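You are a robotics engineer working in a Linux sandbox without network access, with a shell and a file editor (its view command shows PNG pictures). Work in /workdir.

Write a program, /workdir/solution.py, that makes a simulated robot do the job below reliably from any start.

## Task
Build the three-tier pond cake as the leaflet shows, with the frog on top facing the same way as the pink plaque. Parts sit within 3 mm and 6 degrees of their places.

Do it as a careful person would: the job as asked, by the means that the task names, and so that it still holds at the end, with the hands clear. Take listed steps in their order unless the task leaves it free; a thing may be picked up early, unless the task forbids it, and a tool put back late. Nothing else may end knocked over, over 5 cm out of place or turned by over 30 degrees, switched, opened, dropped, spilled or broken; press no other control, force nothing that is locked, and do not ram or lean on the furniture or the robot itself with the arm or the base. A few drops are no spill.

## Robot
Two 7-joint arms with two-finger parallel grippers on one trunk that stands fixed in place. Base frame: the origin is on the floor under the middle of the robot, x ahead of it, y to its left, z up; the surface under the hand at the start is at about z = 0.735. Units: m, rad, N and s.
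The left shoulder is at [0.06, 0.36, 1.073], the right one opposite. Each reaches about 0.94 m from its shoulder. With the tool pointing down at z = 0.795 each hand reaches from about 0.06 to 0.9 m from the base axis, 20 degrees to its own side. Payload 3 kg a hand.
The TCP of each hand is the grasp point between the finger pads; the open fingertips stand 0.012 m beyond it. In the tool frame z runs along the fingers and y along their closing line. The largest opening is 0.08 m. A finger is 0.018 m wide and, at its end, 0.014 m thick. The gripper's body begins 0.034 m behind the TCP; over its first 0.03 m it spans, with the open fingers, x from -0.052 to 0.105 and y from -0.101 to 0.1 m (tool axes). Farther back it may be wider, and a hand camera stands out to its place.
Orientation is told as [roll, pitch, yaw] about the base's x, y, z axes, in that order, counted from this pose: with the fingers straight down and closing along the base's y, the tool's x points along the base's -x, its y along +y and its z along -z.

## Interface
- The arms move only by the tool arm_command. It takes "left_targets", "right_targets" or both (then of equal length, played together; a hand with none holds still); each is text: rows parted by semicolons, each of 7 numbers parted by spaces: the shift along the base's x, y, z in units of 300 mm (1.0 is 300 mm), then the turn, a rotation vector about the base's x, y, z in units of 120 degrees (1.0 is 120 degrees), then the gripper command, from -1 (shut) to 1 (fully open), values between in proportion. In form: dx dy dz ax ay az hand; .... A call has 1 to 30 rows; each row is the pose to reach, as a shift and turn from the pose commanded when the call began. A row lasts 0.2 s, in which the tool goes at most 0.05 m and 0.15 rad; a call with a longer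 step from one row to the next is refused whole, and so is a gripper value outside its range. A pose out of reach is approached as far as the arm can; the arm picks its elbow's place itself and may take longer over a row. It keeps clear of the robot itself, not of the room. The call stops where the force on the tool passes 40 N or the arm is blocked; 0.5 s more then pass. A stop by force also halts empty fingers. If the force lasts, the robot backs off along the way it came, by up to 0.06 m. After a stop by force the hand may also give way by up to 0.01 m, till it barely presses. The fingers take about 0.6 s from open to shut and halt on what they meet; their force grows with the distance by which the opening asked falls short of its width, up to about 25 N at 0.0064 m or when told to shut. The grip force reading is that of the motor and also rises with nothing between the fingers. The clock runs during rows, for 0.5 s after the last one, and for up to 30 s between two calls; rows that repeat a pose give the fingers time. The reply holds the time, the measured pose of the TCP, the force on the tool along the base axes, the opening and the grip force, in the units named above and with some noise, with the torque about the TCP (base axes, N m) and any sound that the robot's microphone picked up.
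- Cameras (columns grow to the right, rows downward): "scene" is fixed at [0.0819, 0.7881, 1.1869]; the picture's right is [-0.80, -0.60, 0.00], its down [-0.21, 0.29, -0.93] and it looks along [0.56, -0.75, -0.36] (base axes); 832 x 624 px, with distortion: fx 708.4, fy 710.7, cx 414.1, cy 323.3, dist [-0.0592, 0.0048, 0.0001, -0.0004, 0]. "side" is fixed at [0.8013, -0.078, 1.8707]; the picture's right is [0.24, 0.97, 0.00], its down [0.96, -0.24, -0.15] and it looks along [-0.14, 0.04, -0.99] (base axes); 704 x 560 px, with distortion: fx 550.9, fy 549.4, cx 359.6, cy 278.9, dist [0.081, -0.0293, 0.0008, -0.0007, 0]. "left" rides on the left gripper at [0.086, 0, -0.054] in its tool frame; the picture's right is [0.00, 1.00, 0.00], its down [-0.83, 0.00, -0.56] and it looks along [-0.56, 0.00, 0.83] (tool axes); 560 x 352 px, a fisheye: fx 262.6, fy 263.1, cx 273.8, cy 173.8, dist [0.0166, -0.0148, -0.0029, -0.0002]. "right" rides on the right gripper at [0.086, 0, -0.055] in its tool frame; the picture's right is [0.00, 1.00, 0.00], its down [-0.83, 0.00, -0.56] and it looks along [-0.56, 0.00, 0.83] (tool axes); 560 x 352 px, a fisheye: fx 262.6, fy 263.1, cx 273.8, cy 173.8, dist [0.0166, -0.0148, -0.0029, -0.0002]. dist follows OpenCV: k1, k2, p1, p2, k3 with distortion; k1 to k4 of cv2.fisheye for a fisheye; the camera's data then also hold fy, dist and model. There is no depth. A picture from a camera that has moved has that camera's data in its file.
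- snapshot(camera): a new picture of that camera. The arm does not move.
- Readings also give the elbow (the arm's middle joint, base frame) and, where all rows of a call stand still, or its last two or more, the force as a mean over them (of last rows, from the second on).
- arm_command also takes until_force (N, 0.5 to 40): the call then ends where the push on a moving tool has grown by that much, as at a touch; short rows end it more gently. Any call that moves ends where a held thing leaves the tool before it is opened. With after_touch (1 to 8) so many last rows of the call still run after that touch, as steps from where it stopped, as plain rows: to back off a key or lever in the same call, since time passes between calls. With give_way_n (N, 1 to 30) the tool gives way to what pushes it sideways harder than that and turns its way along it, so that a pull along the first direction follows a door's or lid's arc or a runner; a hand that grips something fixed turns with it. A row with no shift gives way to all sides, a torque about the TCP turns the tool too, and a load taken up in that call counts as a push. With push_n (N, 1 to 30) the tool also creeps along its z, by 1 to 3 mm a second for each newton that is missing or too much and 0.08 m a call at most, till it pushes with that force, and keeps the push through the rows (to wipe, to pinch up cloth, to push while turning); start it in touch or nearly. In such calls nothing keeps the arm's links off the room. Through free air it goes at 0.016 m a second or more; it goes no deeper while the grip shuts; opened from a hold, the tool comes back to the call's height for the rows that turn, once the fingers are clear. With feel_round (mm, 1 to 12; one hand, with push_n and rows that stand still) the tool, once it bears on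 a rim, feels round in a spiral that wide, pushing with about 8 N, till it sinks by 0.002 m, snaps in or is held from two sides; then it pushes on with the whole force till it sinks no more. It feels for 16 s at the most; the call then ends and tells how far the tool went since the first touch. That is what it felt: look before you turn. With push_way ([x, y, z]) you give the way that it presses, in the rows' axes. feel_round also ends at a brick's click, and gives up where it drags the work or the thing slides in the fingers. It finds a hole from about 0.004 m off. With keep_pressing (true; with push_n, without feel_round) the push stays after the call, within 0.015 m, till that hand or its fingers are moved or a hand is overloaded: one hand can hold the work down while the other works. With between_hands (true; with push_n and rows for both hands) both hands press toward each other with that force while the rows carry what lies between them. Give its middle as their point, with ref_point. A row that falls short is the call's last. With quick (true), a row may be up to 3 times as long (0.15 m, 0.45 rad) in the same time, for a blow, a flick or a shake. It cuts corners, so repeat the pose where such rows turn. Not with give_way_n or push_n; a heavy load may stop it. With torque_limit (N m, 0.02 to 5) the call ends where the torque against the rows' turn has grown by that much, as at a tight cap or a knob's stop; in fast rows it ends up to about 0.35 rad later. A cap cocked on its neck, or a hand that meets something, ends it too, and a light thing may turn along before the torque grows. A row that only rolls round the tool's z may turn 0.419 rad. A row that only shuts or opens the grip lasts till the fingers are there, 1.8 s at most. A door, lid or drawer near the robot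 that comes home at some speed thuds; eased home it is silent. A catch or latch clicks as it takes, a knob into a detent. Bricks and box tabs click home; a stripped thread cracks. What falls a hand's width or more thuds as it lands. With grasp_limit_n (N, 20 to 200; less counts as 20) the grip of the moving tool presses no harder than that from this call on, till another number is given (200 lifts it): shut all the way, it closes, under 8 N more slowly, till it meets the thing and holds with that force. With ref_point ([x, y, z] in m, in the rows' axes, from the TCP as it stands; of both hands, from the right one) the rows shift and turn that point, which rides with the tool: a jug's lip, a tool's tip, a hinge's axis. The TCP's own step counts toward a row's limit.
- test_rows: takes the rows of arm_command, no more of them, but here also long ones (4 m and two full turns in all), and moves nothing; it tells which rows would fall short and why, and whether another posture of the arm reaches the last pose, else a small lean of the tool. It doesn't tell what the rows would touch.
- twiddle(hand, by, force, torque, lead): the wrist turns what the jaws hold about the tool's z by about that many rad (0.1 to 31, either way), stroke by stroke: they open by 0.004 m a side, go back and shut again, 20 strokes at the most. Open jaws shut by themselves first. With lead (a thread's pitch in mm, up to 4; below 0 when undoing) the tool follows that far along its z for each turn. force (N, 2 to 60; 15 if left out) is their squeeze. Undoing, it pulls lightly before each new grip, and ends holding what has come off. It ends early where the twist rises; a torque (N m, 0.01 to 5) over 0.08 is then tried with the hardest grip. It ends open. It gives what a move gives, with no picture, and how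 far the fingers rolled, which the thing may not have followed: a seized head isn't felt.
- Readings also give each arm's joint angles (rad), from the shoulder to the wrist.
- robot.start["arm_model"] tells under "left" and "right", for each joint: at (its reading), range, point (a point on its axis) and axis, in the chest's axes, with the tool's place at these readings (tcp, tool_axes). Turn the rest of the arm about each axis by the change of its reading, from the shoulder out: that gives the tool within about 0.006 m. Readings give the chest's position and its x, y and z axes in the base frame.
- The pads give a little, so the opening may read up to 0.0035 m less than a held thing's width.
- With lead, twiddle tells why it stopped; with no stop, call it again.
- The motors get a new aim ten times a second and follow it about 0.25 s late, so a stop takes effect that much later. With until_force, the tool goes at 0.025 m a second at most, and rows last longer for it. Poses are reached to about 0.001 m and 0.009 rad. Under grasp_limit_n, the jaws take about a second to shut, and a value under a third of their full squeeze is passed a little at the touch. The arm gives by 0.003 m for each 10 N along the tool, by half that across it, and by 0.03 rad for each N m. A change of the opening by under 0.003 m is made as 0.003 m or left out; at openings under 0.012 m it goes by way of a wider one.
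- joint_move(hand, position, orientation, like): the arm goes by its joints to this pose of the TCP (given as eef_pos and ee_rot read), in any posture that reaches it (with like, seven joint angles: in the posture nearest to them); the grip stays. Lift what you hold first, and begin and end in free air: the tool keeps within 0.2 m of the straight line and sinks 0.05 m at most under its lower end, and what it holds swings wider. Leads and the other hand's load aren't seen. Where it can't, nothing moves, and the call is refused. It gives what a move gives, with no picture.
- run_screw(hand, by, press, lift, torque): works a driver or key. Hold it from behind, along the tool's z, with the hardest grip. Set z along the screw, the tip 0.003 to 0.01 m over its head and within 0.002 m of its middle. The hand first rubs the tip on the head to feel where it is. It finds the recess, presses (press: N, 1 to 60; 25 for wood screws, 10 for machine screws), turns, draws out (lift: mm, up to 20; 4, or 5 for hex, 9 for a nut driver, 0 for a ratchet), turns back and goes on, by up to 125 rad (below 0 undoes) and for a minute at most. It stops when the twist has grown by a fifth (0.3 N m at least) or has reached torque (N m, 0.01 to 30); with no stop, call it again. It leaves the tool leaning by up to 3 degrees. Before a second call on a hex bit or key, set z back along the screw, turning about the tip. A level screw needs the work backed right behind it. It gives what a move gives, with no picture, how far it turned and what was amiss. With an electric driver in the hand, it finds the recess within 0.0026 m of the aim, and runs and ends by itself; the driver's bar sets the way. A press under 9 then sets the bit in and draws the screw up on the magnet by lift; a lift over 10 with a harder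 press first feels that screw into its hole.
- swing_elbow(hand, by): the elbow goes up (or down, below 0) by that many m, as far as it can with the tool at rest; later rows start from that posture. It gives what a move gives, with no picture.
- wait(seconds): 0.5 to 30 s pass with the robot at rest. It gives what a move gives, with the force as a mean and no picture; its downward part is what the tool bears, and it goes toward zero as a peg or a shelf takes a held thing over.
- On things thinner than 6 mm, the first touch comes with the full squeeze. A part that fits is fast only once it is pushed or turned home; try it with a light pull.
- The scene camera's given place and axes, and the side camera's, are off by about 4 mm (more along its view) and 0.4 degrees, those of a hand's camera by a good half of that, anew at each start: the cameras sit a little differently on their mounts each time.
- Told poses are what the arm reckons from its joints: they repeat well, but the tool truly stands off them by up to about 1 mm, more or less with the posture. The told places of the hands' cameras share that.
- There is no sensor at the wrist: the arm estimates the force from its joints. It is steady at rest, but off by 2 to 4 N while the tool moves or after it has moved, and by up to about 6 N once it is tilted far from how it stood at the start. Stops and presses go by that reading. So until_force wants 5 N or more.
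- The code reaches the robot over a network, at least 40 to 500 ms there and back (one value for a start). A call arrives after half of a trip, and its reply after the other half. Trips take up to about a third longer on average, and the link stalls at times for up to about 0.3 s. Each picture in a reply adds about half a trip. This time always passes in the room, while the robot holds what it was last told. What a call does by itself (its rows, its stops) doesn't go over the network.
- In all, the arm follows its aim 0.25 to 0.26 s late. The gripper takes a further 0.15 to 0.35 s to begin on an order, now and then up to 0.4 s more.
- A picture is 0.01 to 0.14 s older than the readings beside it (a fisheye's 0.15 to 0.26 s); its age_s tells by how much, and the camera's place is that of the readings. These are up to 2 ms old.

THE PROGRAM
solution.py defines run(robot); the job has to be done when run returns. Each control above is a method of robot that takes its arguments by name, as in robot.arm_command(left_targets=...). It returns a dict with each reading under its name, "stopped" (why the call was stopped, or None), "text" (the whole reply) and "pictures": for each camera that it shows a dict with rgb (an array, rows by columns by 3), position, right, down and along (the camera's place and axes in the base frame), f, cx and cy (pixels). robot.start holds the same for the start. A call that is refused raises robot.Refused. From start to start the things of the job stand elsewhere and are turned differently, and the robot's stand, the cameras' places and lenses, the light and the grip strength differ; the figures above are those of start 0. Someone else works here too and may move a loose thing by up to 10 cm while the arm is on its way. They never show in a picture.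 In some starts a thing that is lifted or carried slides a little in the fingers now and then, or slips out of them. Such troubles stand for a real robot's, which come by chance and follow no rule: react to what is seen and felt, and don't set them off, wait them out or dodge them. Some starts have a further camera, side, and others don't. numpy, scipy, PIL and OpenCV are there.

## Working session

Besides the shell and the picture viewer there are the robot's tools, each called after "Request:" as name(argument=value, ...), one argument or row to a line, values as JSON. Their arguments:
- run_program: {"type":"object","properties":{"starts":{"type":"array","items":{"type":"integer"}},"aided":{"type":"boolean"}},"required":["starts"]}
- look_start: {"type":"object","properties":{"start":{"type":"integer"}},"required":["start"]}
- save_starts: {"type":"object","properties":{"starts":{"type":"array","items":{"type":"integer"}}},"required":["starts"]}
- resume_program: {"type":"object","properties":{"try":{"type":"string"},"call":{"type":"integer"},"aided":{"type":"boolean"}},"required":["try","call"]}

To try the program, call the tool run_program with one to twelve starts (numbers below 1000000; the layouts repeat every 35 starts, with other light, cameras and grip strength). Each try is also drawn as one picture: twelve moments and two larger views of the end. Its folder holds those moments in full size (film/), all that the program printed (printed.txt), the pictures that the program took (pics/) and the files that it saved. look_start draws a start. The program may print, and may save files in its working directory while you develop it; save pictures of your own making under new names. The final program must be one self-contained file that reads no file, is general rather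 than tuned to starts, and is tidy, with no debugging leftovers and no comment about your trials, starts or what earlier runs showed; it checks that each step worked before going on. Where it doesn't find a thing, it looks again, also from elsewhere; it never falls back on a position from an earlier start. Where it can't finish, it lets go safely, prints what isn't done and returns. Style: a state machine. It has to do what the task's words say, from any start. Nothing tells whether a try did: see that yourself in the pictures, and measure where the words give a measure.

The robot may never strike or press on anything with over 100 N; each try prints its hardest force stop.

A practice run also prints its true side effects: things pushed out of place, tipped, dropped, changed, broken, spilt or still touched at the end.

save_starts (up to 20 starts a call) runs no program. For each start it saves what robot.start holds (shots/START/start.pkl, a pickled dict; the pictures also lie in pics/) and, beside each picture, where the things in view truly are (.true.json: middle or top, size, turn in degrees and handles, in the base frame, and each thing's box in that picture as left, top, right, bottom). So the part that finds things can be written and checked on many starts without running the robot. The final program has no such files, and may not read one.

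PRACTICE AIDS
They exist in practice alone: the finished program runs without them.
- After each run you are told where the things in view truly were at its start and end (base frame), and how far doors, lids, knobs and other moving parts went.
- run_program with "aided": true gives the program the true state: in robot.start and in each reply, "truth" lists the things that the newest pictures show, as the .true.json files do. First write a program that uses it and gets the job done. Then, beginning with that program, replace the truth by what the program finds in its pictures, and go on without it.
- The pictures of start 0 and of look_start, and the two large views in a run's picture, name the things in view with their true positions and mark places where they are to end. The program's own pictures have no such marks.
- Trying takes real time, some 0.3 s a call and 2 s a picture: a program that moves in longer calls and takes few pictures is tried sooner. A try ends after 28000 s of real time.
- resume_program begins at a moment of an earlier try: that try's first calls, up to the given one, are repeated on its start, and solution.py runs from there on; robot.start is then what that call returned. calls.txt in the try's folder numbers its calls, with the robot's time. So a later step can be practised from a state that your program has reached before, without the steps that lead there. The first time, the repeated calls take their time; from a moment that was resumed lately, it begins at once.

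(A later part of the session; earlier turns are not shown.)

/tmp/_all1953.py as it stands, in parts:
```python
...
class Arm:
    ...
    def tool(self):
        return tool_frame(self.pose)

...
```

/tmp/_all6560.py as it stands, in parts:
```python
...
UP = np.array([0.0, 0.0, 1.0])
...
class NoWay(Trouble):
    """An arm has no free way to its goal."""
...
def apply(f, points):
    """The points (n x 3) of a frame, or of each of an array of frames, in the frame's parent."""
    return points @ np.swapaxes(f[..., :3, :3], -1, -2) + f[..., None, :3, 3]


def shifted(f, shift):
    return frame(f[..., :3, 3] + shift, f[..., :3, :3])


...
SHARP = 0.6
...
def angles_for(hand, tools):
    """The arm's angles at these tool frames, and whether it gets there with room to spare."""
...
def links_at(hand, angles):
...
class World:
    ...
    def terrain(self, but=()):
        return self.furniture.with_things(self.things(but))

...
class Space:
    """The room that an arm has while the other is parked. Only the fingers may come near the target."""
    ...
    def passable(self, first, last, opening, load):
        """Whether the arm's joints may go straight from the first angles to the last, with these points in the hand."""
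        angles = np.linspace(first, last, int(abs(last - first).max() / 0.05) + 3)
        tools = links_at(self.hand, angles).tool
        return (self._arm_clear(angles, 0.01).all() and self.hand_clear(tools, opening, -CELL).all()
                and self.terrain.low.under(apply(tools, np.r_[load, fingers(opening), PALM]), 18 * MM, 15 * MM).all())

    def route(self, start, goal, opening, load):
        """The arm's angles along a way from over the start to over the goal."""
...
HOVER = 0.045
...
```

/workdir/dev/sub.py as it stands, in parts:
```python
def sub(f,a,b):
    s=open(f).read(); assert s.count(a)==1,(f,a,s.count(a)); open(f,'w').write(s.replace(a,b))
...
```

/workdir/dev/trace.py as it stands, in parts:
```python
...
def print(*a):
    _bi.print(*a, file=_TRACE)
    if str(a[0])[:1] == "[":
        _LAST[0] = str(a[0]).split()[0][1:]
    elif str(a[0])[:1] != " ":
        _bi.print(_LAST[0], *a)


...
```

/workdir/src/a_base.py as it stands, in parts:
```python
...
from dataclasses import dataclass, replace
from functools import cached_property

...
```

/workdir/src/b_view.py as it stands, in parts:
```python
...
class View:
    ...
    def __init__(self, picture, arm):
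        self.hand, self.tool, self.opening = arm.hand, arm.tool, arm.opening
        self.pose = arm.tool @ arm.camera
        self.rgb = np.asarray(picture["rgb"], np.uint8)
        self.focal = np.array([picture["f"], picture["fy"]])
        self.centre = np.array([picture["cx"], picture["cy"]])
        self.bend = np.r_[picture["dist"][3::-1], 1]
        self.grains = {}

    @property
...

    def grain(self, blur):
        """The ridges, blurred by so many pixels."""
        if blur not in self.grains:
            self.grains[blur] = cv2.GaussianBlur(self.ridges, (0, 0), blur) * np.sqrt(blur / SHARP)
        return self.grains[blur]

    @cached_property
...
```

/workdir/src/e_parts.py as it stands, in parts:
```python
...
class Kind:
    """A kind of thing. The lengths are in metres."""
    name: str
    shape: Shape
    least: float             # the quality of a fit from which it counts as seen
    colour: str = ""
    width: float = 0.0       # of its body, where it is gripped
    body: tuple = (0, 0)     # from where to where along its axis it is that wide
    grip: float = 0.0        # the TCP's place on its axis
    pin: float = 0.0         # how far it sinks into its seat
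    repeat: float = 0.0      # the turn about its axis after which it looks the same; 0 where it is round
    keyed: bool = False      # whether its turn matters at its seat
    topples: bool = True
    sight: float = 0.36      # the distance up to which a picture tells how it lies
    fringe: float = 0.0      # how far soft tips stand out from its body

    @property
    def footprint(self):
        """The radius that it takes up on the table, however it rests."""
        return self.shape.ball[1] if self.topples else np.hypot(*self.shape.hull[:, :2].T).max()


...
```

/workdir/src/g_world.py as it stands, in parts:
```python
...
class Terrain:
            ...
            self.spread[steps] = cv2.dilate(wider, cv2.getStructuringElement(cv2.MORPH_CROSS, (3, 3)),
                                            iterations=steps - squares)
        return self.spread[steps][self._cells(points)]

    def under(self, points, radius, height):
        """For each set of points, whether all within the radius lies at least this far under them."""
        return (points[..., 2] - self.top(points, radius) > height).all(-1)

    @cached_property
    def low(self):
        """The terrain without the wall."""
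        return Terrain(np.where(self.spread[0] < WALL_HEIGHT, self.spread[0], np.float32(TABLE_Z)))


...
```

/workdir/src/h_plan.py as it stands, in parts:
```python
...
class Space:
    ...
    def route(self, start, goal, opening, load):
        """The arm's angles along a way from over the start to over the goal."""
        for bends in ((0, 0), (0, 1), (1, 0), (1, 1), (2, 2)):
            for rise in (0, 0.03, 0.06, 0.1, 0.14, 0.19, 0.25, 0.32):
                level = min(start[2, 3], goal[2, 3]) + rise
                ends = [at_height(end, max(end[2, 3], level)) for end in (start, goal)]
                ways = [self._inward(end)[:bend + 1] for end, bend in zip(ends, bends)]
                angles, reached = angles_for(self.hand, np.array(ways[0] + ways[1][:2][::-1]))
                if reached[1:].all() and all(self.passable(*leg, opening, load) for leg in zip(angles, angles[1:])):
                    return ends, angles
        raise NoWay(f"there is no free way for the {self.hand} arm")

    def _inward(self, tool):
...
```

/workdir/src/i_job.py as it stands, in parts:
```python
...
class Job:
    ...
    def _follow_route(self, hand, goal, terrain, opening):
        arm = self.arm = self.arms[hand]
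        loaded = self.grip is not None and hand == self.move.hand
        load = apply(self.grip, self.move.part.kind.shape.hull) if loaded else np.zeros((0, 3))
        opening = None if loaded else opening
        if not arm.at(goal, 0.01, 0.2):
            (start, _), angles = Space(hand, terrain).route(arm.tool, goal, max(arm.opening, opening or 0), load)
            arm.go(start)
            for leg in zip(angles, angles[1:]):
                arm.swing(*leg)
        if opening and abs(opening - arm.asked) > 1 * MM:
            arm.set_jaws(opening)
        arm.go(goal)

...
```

```bash
cd /workdir; cat dev/build.sh dev/sub.py dev/trace.py; python -c "import numpy; print(numpy.__version__)"; free -m
```

```text
#!/bin/bash
# usage: build.sh [extra files]; writes solution.py = src + extras + recorder
cd /workdir; cat src/*.py "$@" dev/recorder.py > solution.py; python -m py_compile solution.py && wc -l solution.py
def sub(f,a,b):
    s=open(f).read(); assert s.count(a)==1,(f,a,s.count(a)); open(f,'w').write(s.replace(a,b))
A,B,C,D,E,F,G,H,J=['/workdir/src/'+n+'.py' for n in 'a_base b_view c_shape d_fit e_parts f_arm g_world h_plan i_job'.split()]


# ---- development only: prints what the states measure
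_T0 = [0]
_now = lambda job: next((l[2]["t"] for l in reversed(job.robot.log) if "t" in l[2]), 0)
import time as _tm
import builtins as _bi
_TRACE = open("trace.txt", "w", buffering=1)
_LAST = [""]


def print(*a):
    _bi.print(*a, file=_TRACE)
    if str(a[0])[:1] == "[":
        _LAST[0] = str(a[0]).split()[0][1:]
    elif str(a[0])[:1] != " ":
        _bi.print(_LAST[0], *a)


def _fmt(pose):
    return f"{np.round(pose[:3, 3] * 1000, 1).tolist()} ax {np.round(pose[:3, 2], 2).tolist()} yaw {yaw_of(pose) / DEG:.0f}"


def _wrap_state(name):
    inner = getattr(Job, name)

    def state(self):
        self.robot.tag = (name, self.move and self.move.part.kind.name)
        extra = ""
        if name == "approach":
            m = self.move
            extra = (f"{m.part.kind.name} {m.hand} cost {m.cost:.1f} {_fmt(m.part.pose)} tilt {np.degrees(np.arcsin(-m.pick[2, 0])):.0f}"
                     f"/{np.degrees(np.arcsin(-m.place[2, 0])):.0f} -> {m.seat and np.round(m.seat.place[:2, 3] * 1000).tolist()}")
        print(f"[{len(self.robot.log) - 1} t{_now(self):.0f} cpu{_tm.process_time():.0f}] {name} {extra}")
        try:
            return inner(self)
        finally:
            if name == "insert" and self.grip is not None:
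                print(f"    left {((self.arm.tool @ self.grip)[2, 3] - self.world.seat_pose(self.move.seat)[2, 3]) * 1000:.1f} pecks {self.pecks}")
            if name == "grasp":
                print(f"    opening {self.arm.opening * 1000:.1f}")
            if name in ("survey", "calibrate") and self.world:
                import pickle
                pickle.dump(([(t.kind.name, t.pose) for t in self.world.things()], {h: a.camera for h, a in self.arms.items()}), open(f"world_{len(self.robot.log)}.pkl", "wb"))
    state.__name__ = name
    setattr(Job, name, state)


for _n in "orient calibrate survey plan approach grasp carry align insert put_down release verify recover relocate replan inspect finish".split():
    _wrap_state(_n)
_CALL = [None]


def _spy(owner, name, text):
    inner = getattr(owner, name) if owner else globals()[name]

    def spy(*a, **k):
        before = text(None, *a, **k)
        r = inner(*a, **k)
        print("   ", name, text((r, before), *a, **k))
        return r
    setattr(owner, name, spy) if owner else globals().__setitem__(name, spy)


def _d(a, b, kind):
    A, B = Thing(kind, a), Thing(kind, b)
    return f"d {np.round((A.middle - B.middle) * 1000, 1).tolist()} foot {np.round((a - b)[:3, 3] * 1000, 1).tolist()} lean {np.degrees(np.arccos(np.clip(a[:3, 2] @ b[:3, 2], -1, 1))):.1f} spin {yaw_of(np.linalg.inv(b) @ a) / DEG:.0f}"


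_spy(World, "confirm", lambda r, w, v, part, reach: r and f"{part.kind.name} q {r[0].quality:.2f} shown {r[0].shown:.2f} {_d(r[0].pose, part.pose, part.kind)}")
_spy(World, "identify", lambda r, w, v, kind, spot, but=(): r and f"{kind.name} at {np.round(spot * 1000).tolist()} from {np.linalg.norm(v.eye - spot) * 1000:.0f} v{v.number} q {r[0].quality:.2f} " + (_fmt(r[0].pose) if r[0].pose is not None else ""))
_spy(World, "refit", lambda r, w, v, c: c.pose if r is None else f"{c.kind.name} {r[0]} {_d(c.pose, r[1], c.kind)} q %.2f shown %.2f" % judge([v], c.kind.shape, c.pose, w.things(but=[c]))[1:])
_spy(None, "find_in_hand", lambda r, v, part, firm, cover: r and f"q {r[0].quality:.2f} shown {r[0].shown:.2f} {_d(r[0].pose, part.pose, part.kind)}")
_spy(None, "find_fixture", lambda r, views, kind, *a: r and f"{kind.name} " + (f"{_fmt(r[0].pose)} q {judge(views, kind.shape, r[0].pose, blur=2.0).quality:.2f}" if r[0] else "None"))
_spy(None, "calibrate", lambda r, views, *a: r and f"{_fmt(r[0][0])} q {[round(float(judge([v], CAKE.shape, r[0][0]).quality), 2) for v in views]}")
_spy(World, "find_cake_again", lambda r, w, views: r and f"{r[0]} {_fmt(w.cake.pose)}")
_lacks = World.lacks


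def _told_lacks(self, view, thing):
    r = _lacks(self, view, thing)
    if r:
        print(f"    lacks {thing.kind.name} {_fmt(thing.pose)} v{view.number}")
    return r


World.lacks = _told_lacks
_look = Arm.look


def _numbered_look(self):
    view = _look(self)
    view.number = len(self.robot.log) - 1
    job = _JOB[0]
    self.robot.log[-1][2]["state"] = dict(camera=self.camera, things=job.world and [(t.kind.name, t.pose.copy()) for t in job.world.things()],
                                          grip=job.grip, firm=job.firm, seat=job.move and job.move.seat and job.world.seat_pose(job.move.seat),
                                          part=job.move and job.world and job.move.part in job.world.things() and job.world.things().index(job.move.part))
    return view


Arm.look = _numbered_look
_JOB = [None]
_init = Job.__init__


def _job_init(self, robot):
    _JOB[0] = self
    _init(self, robot)


Job.__init__ = _job_init
2.3.5
               total        used        free      shared  buff/cache   available
Mem:            3984         348        3553          13         308        3636
Swap:              0           0           0
```

```bash
cd /workdir; export OPENBLAS_NUM_THREADS=1; PYTHONPATH=dev python - <<'EOF'
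from sub import *
sub(A,"from functools import cached_property","from functools import cached_property, lru_cache")
sub(B,'''        self.grains = {}
''','')
sub(B,'''    @cached_property
    def tensor(self):''','''    @property
    @lru_cache(12)
    def tensor(self):''')
sub(B,'''    @cached_property
    def ridges(self):''','''    @property
    @lru_cache(12)
    def ridges(self):''')
sub(B,'''    def grain(self, blur):
        """The ridges, blurred by so many pixels."""
        if blur not in self.grains:
            self.grains[blur] = cv2.GaussianBlur(self.ridges, (0, 0), blur) * np.sqrt(blur / SHARP)
        return self.grains[blur]
''','''    @lru_cache(24)
    def grain(self, blur):
        """The ridges, blurred by so many pixels."""
        return cv2.GaussianBlur(self.ridges, (0, 0), blur) * float(np.sqrt(blur / SHARP))
''')
sub(H,'''        """The arm's angles along a way from over the start to over the goal."""''','''        """The tool frame to which the arm rises from the start, and its angles along a way from there to over the goal."""''')
sub(H,'''                    return ends, angles
        raise NoWay(f"there is no free way for the {self.hand} arm")
''','''                    return len(load) and self._kept_low(start, level, angles, opening, load) or (ends[0], angles)
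        raise NoWay(f"there is no free way for the {self.hand} arm")

    def _kept_low(self, start, level, angles, opening, load):
        """The same way, climbing to its level on a slope so that a part is no higher than need be; None if that isn't free."""
        for lift, share in itertools.product((0.025, 0.04, 0.055, 0.08), (0.75, 0.5, 0.3)):
            low = shifted(start, UP * lift)
            first, crest = angles_for(self.hand, low)[0], angles[0] + share * (angles[1] - angles[0])
            if low[2, 3] < level - 0.02 and self.passable(first, crest, opening, load):
                return low, np.r_[[first, crest], angles[1:]]
        return None
''')
sub(J,"(start, _), angles = Space","start, angles = Space")
EOF
grep -n "route(" dev/*.py; sed -n 1,200p dev/t_plan.py
```

```text
dev/t_plan.py:31:            if not o.at(PARKED[o.hand],0.01,0.1): Space(o.hand,W.terrain()).route(o.tool,PARKED[o.hand],0.05,np.zeros((0,3))); o.tool=PARKED[o.hand]
dev/t_plan.py:32:            _,a=Space(m.hand,W.terrain()).route(arm.tool,shifted(m.pick,UP*HOVER),m.opening,np.zeros((0,3)))
dev/t_plan.py:33:            _,b=Space(m.hand,W.terrain(but=[part])).route(m.pick,shifted(m.place,UP*HOVER),m.opening,apply(grip,part.kind.shape.hull))
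dev/t_r.py:4:def route(self,start,goal,opening,load):
from layouts import *
cv2.setNumThreads(1)
class FakeArm:
    def __init__(s,h): s.hand=h; s.tool=PARKED[h]
    at=Arm.at
def tilt(t): return np.degrees(np.arcsin(-t[2,0]))
def scatter(W,kind,rng,lying):
    ter=W.terrain()
    while True:
        p=W.racks.pose[:3,3]+[rng.uniform(-0.2,0.12),rng.uniform(-0.22,0.3),0]
        if ter.top(p,0.035)<TABLE_Z+0.001 and np.hypot(*p[:2])<0.92:
            ways=list(resting_poses(kind,p)); w=ways[int(lying)]
            W.parts.append(Thing(kind,w[rng.integers(len(w))])); return
def sim(s,flip,verbose=False):
    W=true_world(s,flip); rng=np.random.default_rng(s+100*flip)
    for k in (PINK_LILY,WHITE_LILY):
        if W.missing(k): scatter(W,k,rng,rng.random()<0.4)
    arms={h:FakeArm(h) for h in HANDS}; notes=[]; t0=time.time(); tr=0; worst=0
    for n in range(40):
        open_=[x for x in W.seats if not x.part]
        if not open_: break
        seats=[x for x in open_ if x.step==open_[0].step]
        m=Planner(W,arms).rescue()
        if m: notes.append('RESCUE step %d'%seats[0].step)
        m=m or Planner(W,arms).next_move(seats)
        if not m:
            notes.append(f'NOPLAN step {seats[0].step} '+str([(np.round((p.middle-W.cake.pose[:3,3])[:2]*1000),round(p.pose[2,2]),np.round(p.pose[:2,2],1)) for k in {x.kind for x in seats} for p in W.loose(k)])+str([np.round(x.place[:2,3]*1000) for x in seats])); pickle.dump(([(t.kind.name,t.pose) for t in W.things()],[(x.part and W.parts.index(x.part)) for x in W.seats]),open(f'/tmp/stuck{s}.pkl','wb')); break
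        part=m.part; grip=np.linalg.inv(m.pick)@part.pose; arm=arms[m.hand]; o=arms[OTHER[m.hand]]
        t1=time.time()
        try:
            if not o.at(PARKED[o.hand],0.01,0.1): Space(o.hand,W.terrain()).route(o.tool,PARKED[o.hand],0.05,np.zeros((0,3))); o.tool=PARKED[o.hand]
            _,a=Space(m.hand,W.terrain()).route(arm.tool,shifted(m.pick,UP*HOVER),m.opening,np.zeros((0,3)))
            _,b=Space(m.hand,W.terrain(but=[part])).route(m.pick,shifted(m.place,UP*HOVER),m.opening,apply(grip,part.kind.shape.hull))
            if len(a)>2 or len(b)>2: notes.append(f'via{len(a)}{len(b)}')
        except Trouble as e: notes.append(f'NOROUTE {part.kind.name}')
        tr+=time.time()-t1
        arm.tool=shifted(m.place,UP*HOVER)
        line=f'{part.kind.name} ax{part.pose[2,2]:.0f} {m.hand[0]} t{tilt(m.pick):.0f}/{tilt(m.place):.0f} c{m.cost:.1f}'+(' TABLE' if not m.seat else '' if m.seat.step else ' RACK')
        if verbose: print(line,np.round(part.middle*1000),np.round(m.place[:3,3]*1000))
        if not m.seat or m.cost>2.5 or not part.upright: notes.append(line)
        part.pose=m.place@grip
        if m.seat: m.seat.part=part
        else: part.pose=at_rest(part).pose; part.set_downs+=1
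    print(s,flip,f'{n} moves {time.time()-t0:.0f}s (routes {tr:.0f})','; '.join(notes)[:int(os.environ.get('N',420))],flush=True)
def main():
    a=sys.argv[1:]
    for s in [int(x) for x in a[1:]]: sim(s,int(a[0]),len(a)==2)
def stuck(s):
    T,S=pickle.load(open(f'/tmp/stuck{s}.pkl','rb')); K={k.name:k for k in PARTS+(CAKE,RACKS,LEAFLET)}
    T=[Thing(K[n],p) for n,p in T]; W=World(*T[:3]); W.parts=T[3:]
    for x,i in zip(W.seats,S): x.part=None if i is None else W.parts[i]
    o=[x for x in W.seats if not x.part]; seats=[x for x in o if x.step==o[0].step]
    return W,seats,[p for k in {x.kind for x in seats} for p in W.loose(k)]
def why(W,part,hands=HANDS):
    for h in hands:
        sp=Space(h,W.terrain(but=[part]),part); out={}
        def rate(tools,opening,watched=None):
            a,f=angles_for(h,tools); arm=sp._arm_clear(a)
            fi=sp.others.under(apply(tools,fingers(opening)),0.002,0.0012); cu=sp.terrain.under(apply(tools,CUFF),0.014,0.008); pa=sp.terrain.under(apply(tools,PALM),0.006,0.003)
            r,f2=angles_for(h,shifted(tools,UP*0.12)); f2&=abs(r-a).max(1)<0.9
            ch=np.select([~f,~fi,~pa,~cu,~arm,~f2],list('-FPCAU'),'o')
            out.setdefault(round(tilt(tools[0])),[]).append(''.join(ch)); return np.full(len(tools),np.inf)
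        sp.rate=rate; list(picks(sp,part,SKEWS))
        out=[f'{t:4d} '+('' if part.lying else ' ').join(o) for t,o in out.items()]
        if any(set(o[5:])-set('- ') for o in out): print(h); print('\n'.join(out))
def picture(W,part):
    ter=W.terrain(); h=ter.spread[0]; im=cv2.applyColorMap(np.clip((h-TABLE_Z)*1800,0,255).astype(np.uint8),cv2.COLORMAP_JET)[...,::-1].copy()
    c=((part.middle[:2]-MAP_CORNER)/CELL).astype(int); cv2.circle(im,(int(c[1]),int(c[0])),16,(255,255,255),1)
    return im[50:500,50:700][::-1,::-1]
if __name__=='__main__': main()
```

```bash
cd /workdir; export OPENBLAS_NUM_THREADS=1; PYTHONPATH=dev python - <<'EOF'
from sub import *
sub(H,'''                    return len(load) and self._kept_low(start, level, angles, opening, load) or (ends[0], angles)
''','''                    sloped = self._kept_low(start, level, angles, opening, load) if len(load) else None
                    return sloped or (ends[0], angles)
''')
sub('dev/t_plan.py',"_,b=Space(m.hand,W.terrain(but=[part])).route(m.pick,shifted(m.place,UP*HOVER),m.opening,apply(grip,part.kind.shape.hull))",
"lo,b=Space(m.hand,W.terrain(but=[part])).route(m.pick,shifted(m.place,UP*HOVER),m.opening,apply(grip,part.kind.shape.hull)); verbose and print('   lift',round((lo[2,3]-m.pick[2,3])*1000),np.round((links_at(m.hand,b).tool[:,:3,3]-m.pick[:3,3])*1000).tolist())")
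EOF
head -20 dev/layouts.py | cut -c1-200; dev/build.sh dev/trace.py; cd dev; python t_plan.py 0 6
```

```text
from common import *
from cam import truth as load_truth
NAME={'cake pillar':PILLAR,'lily pad':LILY_PAD,'middle cake tier':MIDDLE_TIER,'pink sugar lily':PINK_LILY,'small cake tier':SMALL_TIER,'sugar frog':FROG,'white sugar lily':WHITE_LILY,'yellow sugar lil
def true_thing(t,flip=False):
    kind=NAME[t['name']]; h=t['size'][2]
    R=euler('ZY',(t['yaw']+90+180*flip)*DEG,t['tilt']*DEG) if t['tilt']>5 else euler('Z',(t['yaw']-90)*DEG)
    return Thing(kind,frame(np.array(t['centre'])-R[:,2]*h/2,R))
def guessed_world(s,flip=False):
    T=load_truth(s); c=[t for t in T if 'large' in t['name']][0]
    cake=Thing(CAKE,standing(*c['centre'][:2],TABLE_Z,(c['yaw']-90)*DEG))
    r,l=pickle.load(open(f'/tmp/fix{s}.pkl','rb'))
    W=World(cake,Thing(RACKS,r),Thing(LEAFLET,l))
    W.parts=[true_thing(t,flip) for t in T if t['name'] in NAME]
    W.parts+=[Thing(BULRUSH,r@standing(0.064,y,0.006)) for y in(-0.096,-0.032,0.032)]
    return W
def seen_world(s):
    """the first complete survey of this layout in the newest run that has one"""
    for d in sorted(glob.glob('/workdir/runs/*_start*'),reverse=True):
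        if int(d.split('start')[1])%35!=s: continue
        for f in sorted(glob.glob(d+'/world_*.pkl'),key=lambda f:int(f.split('_')[-1][:-4])):
2169 solution.py
   lift 25 [[0.0, 0.0, 25.0], [34.0, -77.0, 102.0], [49.0, -275.0, 101.0]]
pillar ax1 l t-12/-12 c0.5 [643. 263. 773.] [692. -12. 836.]
   lift 25 [[0.0, 0.0, 25.0], [106.0, -154.0, 110.0], [124.0, -324.0, 101.0]]
pillar ax1 l t-12/-12 c0.2 [507. 252. 774.] [631. -72. 836.]
   lift 25 [[0.0, 0.0, 25.0], [18.0, -273.0, 90.0], [-9.0, -366.0, 101.0]]
pillar ax1 l t-12/-12 c0.2 [641. 355. 774.] [632. -12. 836.]
   lift 25 [[0.0, -0.0, 25.0], [112.0, -84.0, 140.0], [205.0, -195.0, 140.0]]
pillar ax1 r t-0/-0 c0.3 [486. 123. 774.] [691. -72. 836.]
   lift 100 [[0.0, -0.0, 100.0], [-12.0, 350.0, 100.0]]
bulrush ax1 r t-0/-0 c0.1 [ 749. -346.  801.] [737.   4. 854.]
   lift 60 [[0.0, -0.0, 60.0], [0.0, 240.0, 96.0]]
bulrush ax1 r t-0/-0 c0.0 [ 749. -282.  801.] [749. -43. 854.]
   lift 30 [[-0.0, -0.0, 30.0], [-14.0, 322.0, 96.0]]
bulrush ax1 r t-0/-0 c0.0 [ 749. -411.  801.] [736. -89. 854.]
   lift 25 [[-0.0, 0.0, 25.0], [-5.0, 403.0, 140.0], [-65.0, 530.0, 140.0]]
yellow lily ax1 r t-36/-36 c0.9 [ 670. -504.  763.] [606.  26. 826.]
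   lift 30 [[-0.0, -0.0, 30.0], [171.0, 333.0, 101.0]]
pink lily ax1 r t-0/-0 c0.6 [ 505. -461.  763.] [ 676. -129.  826.]
   lift 25 [[0.0, -0.0, 25.0], [45.0, 46.0, 102.0], [82.0, 92.0, 101.0]]
pink lily ax1 r t-12/-12 c0.2 [ 491. -133.  763.] [573. -41. 826.]
   lift 30 [[-0.0, -0.0, 30.0], [103.0, 268.0, 101.0]]
yellow lily ax1 r t-12/-12 c0.2 [ 502. -377.  762.] [ 604. -109.  826.]
   lift 25 [[0.0, -0.0, 25.0], [-45.0, 163.0, 190.0], [-126.0, 311.0, 190.0]]
pink lily ax1 r t-0/-0 c0.1 [ 803. -266.  763.] [678.  45. 826.]
   lift 25 [[0.0, 0.0, 25.0], [-32.0, -134.0, 190.0], [-91.0, -260.0, 190.0]]
middle tier ax1 l t-0/-0 c0.2 [752. 218. 807.] [661. -42. 922.]
   lift 60 [[0.0, -0.0, 60.0], [-305.0, -215.0, 60.0]]
white lily ax0 r t-0/-0 c1.0 TABLE [ 806. -201.  746.] [ 510. -415.  749.]
   lift 25 [[-0.0, 0.0, 25.0], [-24.0, 472.0, 250.0], [-118.0, 612.0, 250.0]]
white lily ax-0 r t-36/-36 c3.4 TABLE [ 619. -519.  746.] [501.  93. 752.]
   lift 25 [[-0.0, -0.0, 25.0], [117.0, 241.0, 161.0], [153.0, 326.0, 210.0]]
white lily ax0 r t-24/66 c0.8 [ 501. -415.  746.] [662. -89. 917.]
   lift 25 [[0.0, -0.0, 25.0], [90.0, -59.0, 206.0], [163.0, -96.0, 209.0]]
white lily ax0 l t-36/54 c1.5 [501.  93. 746.] [664.   6. 917.]
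   lift 25 [[-0.0, 0.0, 25.0], [56.0, 132.0, 248.0], [64.0, 183.0, 250.0]]
white lily ax1 r t-12/-12 c0.6 [ 556. -224.  762.] [619. -41. 917.]
   lift 25 [[0.0, -0.0, 25.0], [133.0, 119.0, 208.0], [195.0, 263.0, 192.0]]
white lily ax1 r t-12/-12 c0.3 [ 508. -305.  762.] [703. -42. 917.]
   lift 25 [[0.0, 0.0, 25.0], [-198.0, -308.0, 231.0], [-276.0, -361.0, 250.0]]
small tier ax1 l t-36/-36 c3.4 [937. 319. 753.] [661. -42. 957.]
   lift 25 [[-0.0, 0.0, 25.0], [145.0, -192.0, 209.0], [152.0, -440.0, 278.0]]
lily pad ax1 l t-0/-0 c0.6 [510. 398. 742.] [661. -42. 983.]
   lift 80 [[-0.0, 0.0, 80.0], [48.0, -6.0, 253.0], [171.0, -18.0, 281.0]]
frog ax1 r t-24/-24 c1.0 [491. -24. 755.] [ 661.  -42. 1001.]
6 0 22 moves 31s (routes 3) via23; via23; via23; via23; via23; via23; via23; via23; white lily ax0 r t-0/-0 c1.0 TABLE; via23; white lily ax-0 r t-36/-36 c3.4 TABLE; via23; white lily ax0 r t-24/66 c0.8; via23; white lily ax0 l t-36/54 c1.5; via23; via23; via23; small tier ax1 l t-36/-36 c3.4; via23; via23
```

Request:
run_program(
  starts=[1,4,6,9,10,16,22,30],
)

```text
start 1: the program ran to its end; ended at 969 s after 559 calls; force stops 0; side effects: none; picture: runs/019_start1/film.png
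truly, at the start (base frame, m): large show cake middle [0.584, 0.014, 0.771], turned -88.0 degrees; cake pillar middle [0.635, 0.421, 0.765], turned 2.0 degrees; cake pillar middle [0.779, 0.419, 0.765], turned 174.0 degrees; cake pillar middle [0.741, 0.185, 0.765], turned -157.0 degrees; cake pillar middle [0.784, 0.15, 0.765], turned 30.0 degrees; middle cake tier middle [0.593, 0.269, 0.787], turned 90.0 degrees; small cake tier middle [0.381, 0.3, 0.76], turned 83.0 degrees; lily pad middle [0.568, 0.441, 0.742], turned -136.0 degrees; sugar frog middle [0.422, -0.188, 0.754], turned -105.0 degrees; white sugar lily middle [0.673, -0.434, 0.753], turned 135.0 degrees; pink sugar lily middle [0.404, -0.054, 0.755], turned -54.0 degrees; yellow sugar lily middle [0.391, -0.121, 0.755], turned -124.0 degrees; white sugar lily middle [0.462, -0.316, 0.753], turned 158.0 degrees; yellow sugar lily middle [0.397, 0.083, 0.755], turned 3.0 degrees; white sugar lily middle [0.627, -0.433, 0.753], turned 116.0 degrees; pink sugar lily middle [0.438, -0.258, 0.755], turned -35.0 degrees
truly, at the end (base frame, m): large show cake middle [0.584, 0.014, 0.771], turned -88.0 degrees; cake pillar middle [0.555, -0.017, 0.821], turned -86.0 degrees; cake pillar middle [0.553, 0.044, 0.821], turned 101.0 degrees; cake pillar middle [0.616, -0.015, 0.821], turned -170.0 degrees; cake pillar middle [0.614, 0.046, 0.821], turned 3.0 degrees; middle cake tier middle [0.585, 0.015, 0.894], turned 92.0 degrees; small cake tier middle [0.586, 0.015, 0.957], turned 55.0 degrees; lily pad middle [0.586, 0.014, 0.975], turned 121.0 degrees; sugar frog middle [0.586, 0.014, 0.99], turned -90.0 degrees; white sugar lily middle [0.584, 0.058, 0.9], turned 180.0 degrees; pink sugar lily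 middle [0.495, 0.011, 0.811], turned -60.0 degrees; yellow sugar lily middle [0.524, 0.081, 0.811], turned -61.0 degrees; white sugar lily middle [0.587, -0.028, 0.9], turned -136.0 degrees; yellow sugar lily middle [0.53, -0.056, 0.811], turned 29.0 degrees; white sugar lily middle [0.628, 0.016, 0.9], turned 75.0 degrees; pink sugar lily middle [0.603, -0.072, 0.811], turned 60.0 degrees
557 The pond cake is built.
557 calls 560 wall 1419 in calls 1273

start 4: the program ran to its end; ended at 863 s after 586 calls; force stops 1, the hardest at 40 N; side effects: none; picture: runs/019_start4/film.png
truly, at the start (base frame, m): large show cake middle [0.581, -0.002, 0.771], turned -91.0 degrees; cake pillar middle [0.7, 0.41, 0.765], turned 102.0 degrees; cake pillar middle [0.782, 0.428, 0.765], turned 94.0 degrees; cake pillar middle [0.401, 0.163, 0.765], turned -7.0 degrees; cake pillar middle [0.825, 0.047, 0.765], turned 25.0 degrees; middle cake tier middle [0.732, 0.262, 0.787], turned 33.0 degrees; small cake tier middle [0.583, 0.288, 0.76], turned -9.0 degrees; lily pad middle [0.596, 0.43, 0.742], turned 28.0 degrees; sugar frog middle [0.413, -0.188, 0.754], turned 153.0 degrees; white sugar lily middle [0.467, -0.402, 0.753], turned -20.0 degrees; pink sugar lily middle [0.482, -0.451, 0.755], turned -12.0 degrees; yellow sugar lily middle [0.414, -0.36, 0.755], turned 31.0 degrees; white sugar lily middle [0.415, -0.266, 0.753], turned 9.0 degrees; yellow sugar lily middle [0.417, -0.108, 0.755], turned 174.0 degrees; white sugar lily middle [0.407, 0.08, 0.753], turned -150.0 degrees; pink sugar lily middle [0.583, -0.4, 0.755], turned -134.0 degrees
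truly, at the end (base frame, m): large show cake middle [0.581, -0.002, 0.771], turned -91.0 degrees; cake pillar middle [0.551, 0.029, 0.821], turned 56.0 degrees; cake pillar middle [0.611, -0.033, 0.821], turned 3.0 degrees; cake pillar middle [0.612, 0.028, 0.821], turned -9.0 degrees; cake pillar middle [0.551, -0.032, 0.821], turned -156.0 degrees; middle cake tier middle [0.581, -0.002, 0.894], turned -1.0 degrees; small cake tier middle [0.581, -0.002, 0.957], turned -40.0 degrees; lily pad middle [0.581, -0.003, 0.975], turned -80.0 degrees; sugar frog middle [0.581, -0.003, 0.99], turned -92.0 degrees; white sugar lily middle [0.624, -0.002, 0.9], turned -34.0 degrees; pink sugar lily middle [0.596, -0.09, 0.811], turned -154.0 degrees; yellow sugar lily middle [0.525, 0.067, 0.811], turned 131.0 degrees; white sugar lily middle [0.582, 0.041, 0.9], turned 75.0 degrees; yellow sugar lily middle [0.523, -0.069, 0.811], turned -64.0 degrees; white sugar lily middle [0.58, -0.044, 0.9], turned 161.0 degrees; pink sugar lily middle [0.598, 0.086, 0.811], turned -64.0 degrees
303 Setback: the hand met something on its way down to the pink lily
310 The yellow lily is not where it should be.
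362 Setback: the hand met something on its way down to the pink lily
585 The pond cake is built.
585 calls 587 wall 1357 in calls 1211

start 6: the program ran to its end; ended at 1007 s after 584 calls; force stops 0; side effects: none; picture: runs/019_start6/film.png
truly, at the start (base frame, m): large show cake middle [0.662, -0.042, 0.771], turned -91.0 degrees; cake pillar middle [0.641, 0.355, 0.765], turned 66.0 degrees; cake pillar middle [0.644, 0.264, 0.765], turned -130.0 degrees; cake pillar middle [0.484, 0.12, 0.765], turned 177.0 degrees; cake pillar middle [0.506, 0.252, 0.765], turned 53.0 degrees; middle cake tier middle [0.751, 0.218, 0.787], turned -87.0 degrees; small cake tier middle [0.938, 0.319, 0.76], turned 151.0 degrees; lily pad middle [0.509, 0.399, 0.742], turned 102.0 degrees; sugar frog middle [0.491, -0.023, 0.754], turned 128.0 degrees; white sugar lily middle [0.798, -0.201, 0.746], turned 94.0 degrees; pink sugar lily middle [0.491, -0.133, 0.755], turned 67.0 degrees; yellow sugar lily middle [0.67, -0.504, 0.755], turned -39.0 degrees; white sugar lily middle [0.507, -0.306, 0.753], turned -170.0 degrees; yellow sugar lily middle [0.501, -0.376, 0.755], turned 9.0 degrees; white sugar lily middle [0.61, -0.522, 0.746], turned -70.0 degrees; pink sugar lily middle [0.803, -0.266, 0.755], turned -121.0 degrees
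truly, at the end (base frame, m): large show cake middle [0.662, -0.042, 0.771], turned -91.0 degrees; cake pillar middle [0.632, -0.011, 0.821], turned 21.0 degrees; cake pillar middle [0.631, -0.071, 0.821], turned -161.0 degrees; cake pillar middle [0.692, -0.072, 0.821], turned 146.0 degrees; cake pillar middle [0.693, -0.011, 0.821], turned -23.0 degrees; middle cake tier middle [0.661, -0.041, 0.894], turned -91.0 degrees; small cake tier middle [0.661, -0.041, 0.957], turned -149.0 degrees; lily pad middle [0.661, -0.041, 0.975], turned -5.0 degrees; sugar frog middle [0.661, -0.042, 0.99], turned -91.0 degrees; white sugar lily middle [0.661, -0.084, 0.9], turned 164.0 degrees; pink sugar lily middle [0.573, -0.041, 0.811], turned 57.0 degrees; yellow sugar lily middle [0.605, 0.027, 0.811], turned 15.0 degrees; white sugar lily middle [0.618, -0.04, 0.9], turned -4.0 degrees; yellow sugar lily middle [0.604, -0.109, 0.811], turned 56.0 degrees; white sugar lily middle [0.662, 0.002, 0.9], turned 74.0 degrees; pink sugar lily middle [0.678, 0.046, 0.811], turned -19.0 degrees
582 The pond cake is built.
582 calls 585 wall 1447 in calls 1304

start 9: the program ran to its end; ended at 866 s after 570 calls; force stops 0; side effects: none; picture: runs/019_start9/film.png
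truly, at the start (base frame, m): large show cake middle [0.685, -0.08, 0.771], turned -90.0 degrees; cake pillar middle [0.51, 0.098, 0.765], turned 93.0 degrees; cake pillar middle [0.497, -0.03, 0.765], turned -170.0 degrees; cake pillar middle [0.518, -0.08, 0.765], turned 102.0 degrees; cake pillar middle [0.752, 0.352, 0.765], turned 44.0 degrees; middle cake tier middle [0.82, 0.194, 0.787], turned -147.0 degrees; small cake tier middle [0.885, 0.354, 0.76], turned -158.0 degrees; lily pad middle [0.661, 0.279, 0.742], turned 34.0 degrees; sugar frog middle [0.496, -0.256, 0.754], turned 125.0 degrees; white sugar lily middle [0.501, -0.329, 0.753], turned -140.0 degrees; pink sugar lily middle [0.502, -0.185, 0.755], turned 152.0 degrees; yellow sugar lily middle [0.825, -0.361, 0.755], turned -125.0 degrees; white sugar lily middle [0.716, -0.527, 0.753], turned 53.0 degrees; yellow sugar lily middle [0.502, -0.428, 0.755], turned -46.0 degrees; white sugar lily middle [0.551, -0.469, 0.753], turned -119.0 degrees; pink sugar lily middle [0.492, -0.479, 0.755], turned -88.0 degrees
truly, at the end (base frame, m): large show cake middle [0.685, -0.08, 0.771], turned -90.0 degrees; cake pillar middle [0.716, -0.049, 0.821], turned 92.0 degrees; cake pillar middle [0.716, -0.11, 0.821], turned 144.0 degrees; cake pillar middle [0.655, -0.11, 0.821], turned 87.0 degrees; cake pillar middle [0.655, -0.049, 0.821], turned -77.0 degrees; middle cake tier middle [0.685, -0.08, 0.894], turned 180.0 degrees; small cake tier middle [0.685, -0.08, 0.957], turned -173.0 degrees; lily pad middle [0.684, -0.08, 0.975], turned -101.0 degrees; sugar frog middle [0.684, -0.08, 0.99], turned -90.0 degrees; white sugar lily middle [0.685, -0.037, 0.9], turned -63.0 degrees; pink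 sugar lily middle [0.596, -0.08, 0.811], turned 148.0 degrees; yellow sugar lily middle [0.628, -0.148, 0.811], turned -93.0 degrees; white sugar lily middle [0.728, -0.08, 0.9], turned -3.0 degrees; yellow sugar lily middle [0.628, -0.012, 0.811], turned -3.0 degrees; white sugar lily middle [0.685, -0.123, 0.9], turned 162.0 degrees; pink sugar lily middle [0.7, -0.168, 0.811], turned -169.0 degrees
569 The pond cake is built.
569 calls 571 wall 1310 in calls 1182

start 10: the program ran to its end; ended at 857 s after 572 calls; force stops 0; side effects: none; picture: runs/019_start10/film.png
truly, at the start (base frame, m): large show cake middle [0.635, -0.08, 0.771], turned -90.0 degrees; cake pillar middle [0.572, 0.154, 0.765], turned -1.0 degrees; cake pillar middle [0.493, 0.238, 0.765], turned -123.0 degrees; cake pillar middle [0.447, 0.224, 0.765], turned -132.0 degrees; cake pillar middle [0.823, 0.09, 0.765], turned 164.0 degrees; middle cake tier middle [0.688, 0.156, 0.787], turned -91.0 degrees; small cake tier middle [0.827, 0.225, 0.76], turned -39.0 degrees; lily pad middle [0.487, 0.349, 0.742], turned 163.0 degrees; sugar frog middle [0.439, -0.005, 0.754], turned 100.0 degrees; white sugar lily middle [0.445, -0.077, 0.753], turned 55.0 degrees; pink sugar lily middle [0.446, -0.488, 0.755], turned 55.0 degrees; yellow sugar lily middle [0.785, -0.445, 0.755], turned -60.0 degrees; white sugar lily middle [0.65, -0.544, 0.753], turned -1.0 degrees; yellow sugar lily middle [0.447, -0.176, 0.755], turned 60.0 degrees; white sugar lily middle [0.474, -0.331, 0.753], turned 32.0 degrees; pink sugar lily middle [0.453, -0.433, 0.755], turned 68.0 degrees
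truly, at the end (base frame, m): large show cake middle [0.635, -0.08, 0.771], turned -90.0 degrees; cake pillar middle [0.666, -0.111, 0.821], turned -31.0 degrees; cake pillar middle [0.605, -0.05, 0.821], turned -154.0 degrees; cake pillar middle [0.605, -0.11, 0.821], turned -164.0 degrees; cake pillar middle [0.666, -0.05, 0.821], turned 133.0 degrees; middle cake tier middle [0.635, -0.08, 0.894], turned -90.0 degrees; small cake tier middle [0.635, -0.08, 0.957], turned -69.0 degrees; lily pad middle [0.634, -0.08, 0.975], turned 59.0 degrees; sugar frog middle [0.635, -0.08, 0.99], turned -89.0 degrees; white sugar lily middle [0.636, -0.037, 0.9], turned -92.0 degrees; pink sugar lily middle [0.546, -0.08, 0.811], turned 103.0 degrees; yellow sugar lily middle [0.578, -0.012, 0.811], turned -78.0 degrees; white sugar lily middle [0.679, -0.08, 0.9], turned -48.0 degrees; yellow sugar lily middle [0.578, -0.148, 0.811], turned 72.0 degrees; white sugar lily middle [0.593, -0.08, 0.9], turned 43.0 degrees; pink sugar lily middle [0.65, 0.008, 0.811], turned -122.0 degrees
571 The pond cake is built.
571 calls 573 wall 1332 in calls 1193

start 16: the program ran to its end; ended at 909 s after 535 calls; force stops 0; side effects: none; picture: runs/019_start16/film.png
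truly, at the start (base frame, m): large show cake middle [0.532, -0.006, 0.771], turned 88.0 degrees; cake pillar middle [0.73, 0.391, 0.765], turned 117.0 degrees; cake pillar middle [0.509, 0.16, 0.765], turned 12.0 degrees; cake pillar middle [0.494, 0.384, 0.765], turned 60.0 degrees; cake pillar middle [0.749, 0.074, 0.765], turned 75.0 degrees; middle cake tier middle [0.658, 0.217, 0.787], turned 89.0 degrees; small cake tier middle [0.622, 0.363, 0.76], turned 178.0 degrees; lily pad middle [0.53, 0.317, 0.742], turned -132.0 degrees; sugar frog middle [0.345, -0.292, 0.754], turned 18.0 degrees; white sugar lily middle [0.403, -0.351, 0.753], turned 102.0 degrees; pink sugar lily middle [0.352, 0.016, 0.755], turned -13.0 degrees; yellow sugar lily middle [0.359, -0.463, 0.755], turned 1.0 degrees; white sugar lily middle [0.734, -0.308, 0.746], turned -67.0 degrees; yellow sugar lily middle [0.444, -0.184, 0.755], turned -12.0 degrees; white sugar lily middle [0.473, -0.445, 0.753], turned 61.0 degrees; pink sugar lily middle [0.353, -0.352, 0.755], turned 91.0 degrees
truly, at the end (base frame, m): large show cake middle [0.532, -0.006, 0.771], turned 88.0 degrees; cake pillar middle [0.564, 0.023, 0.821], turned 10.0 degrees; cake pillar middle [0.562, -0.038, 0.821], turned -5.0 degrees; cake pillar middle [0.501, -0.035, 0.821], turned -47.0 degrees; cake pillar middle [0.503, 0.025, 0.821], turned 58.0 degrees; middle cake tier middle [0.533, -0.006, 0.894], turned 88.0 degrees; small cake tier middle [0.533, -0.006, 0.957], turned 146.0 degrees; lily pad middle [0.533, -0.007, 0.975], turned -164.0 degrees; sugar frog middle [0.533, -0.006, 0.99], turned 89.0 degrees; white sugar lily middle [0.531, -0.049, 0.9], turned -170.0 degrees; pink sugar lily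 middle [0.52, 0.082, 0.811], turned 9.0 degrees; yellow sugar lily middle [0.592, 0.059, 0.811], turned 40.0 degrees; white sugar lily middle [0.535, 0.036, 0.9], turned -18.0 degrees; yellow sugar lily middle [0.587, -0.077, 0.811], turned -65.0 degrees; white sugar lily middle [0.49, -0.004, 0.9], turned 86.0 degrees; pink sugar lily middle [0.513, -0.093, 0.811], turned 39.0 degrees
534 The pond cake is built.
534 calls 536 wall 1351 in calls 1229

start 22: the program ran to its end; ended at 989 s after 662 calls; force stops 0; side effects: none; picture: runs/019_start22/film.png
truly, at the start (base frame, m): large show cake middle [0.635, -0.03, 0.771], turned -90.0 degrees; cake pillar middle [0.671, 0.168, 0.765], turned 169.0 degrees; cake pillar middle [0.622, 0.175, 0.765], turned 30.0 degrees; cake pillar middle [0.443, 0.196, 0.765], turned -172.0 degrees; cake pillar middle [0.614, 0.245, 0.765], turned 175.0 degrees; middle cake tier middle [0.807, 0.212, 0.787], turned -10.0 degrees; small cake tier middle [0.813, 0.384, 0.76], turned -72.0 degrees; lily pad middle [0.691, 0.401, 0.742], turned -138.0 degrees; sugar frog middle [0.472, 0.146, 0.754], turned 12.0 degrees; white sugar lily middle [0.621, -0.522, 0.753], turned 140.0 degrees; pink sugar lily middle [0.449, -0.454, 0.755], turned -28.0 degrees; yellow sugar lily middle [0.474, -0.181, 0.755], turned 47.0 degrees; white sugar lily middle [0.49, -0.231, 0.753], turned -139.0 degrees; yellow sugar lily middle [0.753, -0.26, 0.755], turned 89.0 degrees; white sugar lily middle [0.683, -0.173, 0.746], turned -139.0 degrees; pink sugar lily middle [0.692, -0.466, 0.755], turned 94.0 degrees
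truly, at the end (base frame, m): large show cake middle [0.635, -0.03, 0.771], turned -90.0 degrees; cake pillar middle [0.666, 0.0, 0.821], turned 140.0 degrees; cake pillar middle [0.605, 0.0, 0.821], turned 1.0 degrees; cake pillar middle [0.666, -0.061, 0.821], turned 158.0 degrees; cake pillar middle [0.605, -0.061, 0.821], turned 129.0 degrees; middle cake tier middle [0.772, 0.085, 0.808], turned -25.0 degrees; small cake tier middle [0.813, 0.384, 0.76], turned -72.0 degrees; lily pad middle [0.691, 0.401, 0.742], turned -138.0 degrees; sugar frog middle [0.472, 0.146, 0.754], turned 12.0 degrees; white sugar lily middle [0.621, -0.522, 0.753], turned 140.0 degrees; pink sugar lily middle [0.546, -0.03, 0.811], turned 12.0 degrees; yellow sugar lily middle [0.578, 0.038, 0.811], turned 72.0 degrees; white sugar lily middle [0.49, -0.231, 0.753], turned -139.0 degrees; yellow sugar lily middle [0.578, -0.098, 0.811], turned 102.0 degrees; white sugar lily middle [0.683, -0.173, 0.746], turned -139.0 degrees; pink sugar lily middle [0.65, -0.118, 0.811], turned -42.0 degrees
359 Setback: the left arm did not get there: stopped (left hand): the held thing left the tool; the commanded pose is now the measured one
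361 The middle tier is not where it should be.
660 Step 5 can't be done: a part is missing or can't be got at.
660 Not done: middle tier (step 5), white lily (step 6), white lily (step 6), white lily (step 6), white lily (step 6), small tier (step 7), lily pad (step 8), frog (step 9).
660 calls 663 wall 1434 in calls 1241

start 30: the program ran to its end; ended at 614 s after 359 calls; force stops 0; side effects: none; picture: runs/019_start30/film.png
truly, at the start (base frame, m): large show cake middle [0.685, 0.02, 0.771], turned -90.0 degrees; cake pillar middle [0.677, 0.32, 0.765], turned -53.0 degrees; cake pillar middle [0.517, 0.213, 0.765], turned -138.0 degrees; cake pillar middle [0.915, 0.43, 0.765], turned -132.0 degrees; cake pillar middle [0.88, 0.017, 0.765], turned -28.0 degrees; middle cake tier middle [0.879, 0.268, 0.787], turned -15.0 degrees; small cake tier middle [0.635, 0.429, 0.76], turned -136.0 degrees; lily pad middle [0.706, 0.239, 0.742], turned -108.0 degrees; sugar frog middle [0.486, -0.215, 0.754], turned 175.0 degrees; white sugar lily middle [0.504, -0.067, 0.753], turned 18.0 degrees; pink sugar lily middle [0.541, -0.375, 0.755], turned 46.0 degrees; yellow sugar lily middle [0.509, -0.13, 0.755], turned -21.0 degrees; white sugar lily middle [0.561, -0.237, 0.753], turned -110.0 degrees; yellow sugar lily middle [0.616, -0.408, 0.755], turned -41.0 degrees; white sugar lily middle [0.636, -0.136, 0.746], turned 100.0 degrees; pink sugar lily middle [0.781, -0.432, 0.755], turned -100.0 degrees
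truly, at the end (base frame, m): large show cake middle [0.685, 0.02, 0.771], turned -90.0 degrees; cake pillar middle [0.655, 0.05, 0.821], turned -84.0 degrees; cake pillar middle [0.715, -0.01, 0.821], turned -79.0 degrees; cake pillar middle [0.715, 0.05, 0.821], turned 64.0 degrees; cake pillar middle [0.88, 0.017, 0.765], turned -28.0 degrees; middle cake tier middle [0.879, 0.268, 0.787], turned -15.0 degrees; small cake tier middle [0.635, 0.429, 0.76], turned -136.0 degrees; lily pad middle [0.706, 0.239, 0.742], turned -108.0 degrees; sugar frog middle [0.486, -0.215, 0.754], turned 175.0 degrees; white sugar lily middle [0.504, -0.067, 0.753], turned 18.0 degrees; pink sugar lily middle [0.541, -0.375, 0.755], turned 46.0 degrees; yellow sugar lily middle [0.509, -0.13, 0.755], turned -21.0 degrees; white sugar lily middle [0.561, -0.237, 0.753], turned -110.0 degrees; yellow sugar lily middle [0.616, -0.408, 0.755], turned -41.0 degrees; white sugar lily middle [0.636, -0.136, 0.746], turned 100.0 degrees; pink sugar lily middle [0.781, -0.432, 0.755], turned -100.0 degrees
6 Setback: the close views of the cake don't agree
33 Setback: the close views of the cake don't agree
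60 Setback: the close views of the cake don't agree
87 Setback: the close views of the cake don't agree
114 Setback: the close views of the cake don't agree
142 Setback: the close views of the cake don't agree
169 Setback: the close views of the cake don't agree
194 Setback: the close views of the cake don't agree
357 Step 2 can't be done: a part is missing or can't be got at.
357 Not done: pillar (step 2), bulrush (step 3), bulrush (step 3), bulrush (step 3), pink lily (step 4), pink lily (step 4), pink lily (step 4), yellow lily (step 4), yellow lily (step 4), middle tier (step 5), white lily (step 6), white lily (step 6), white lily (step 6), white lily (step 6), small tier (step 7), lily pad (step 8), frog (step 9).
357 calls 360 wall 835 in calls 722
```

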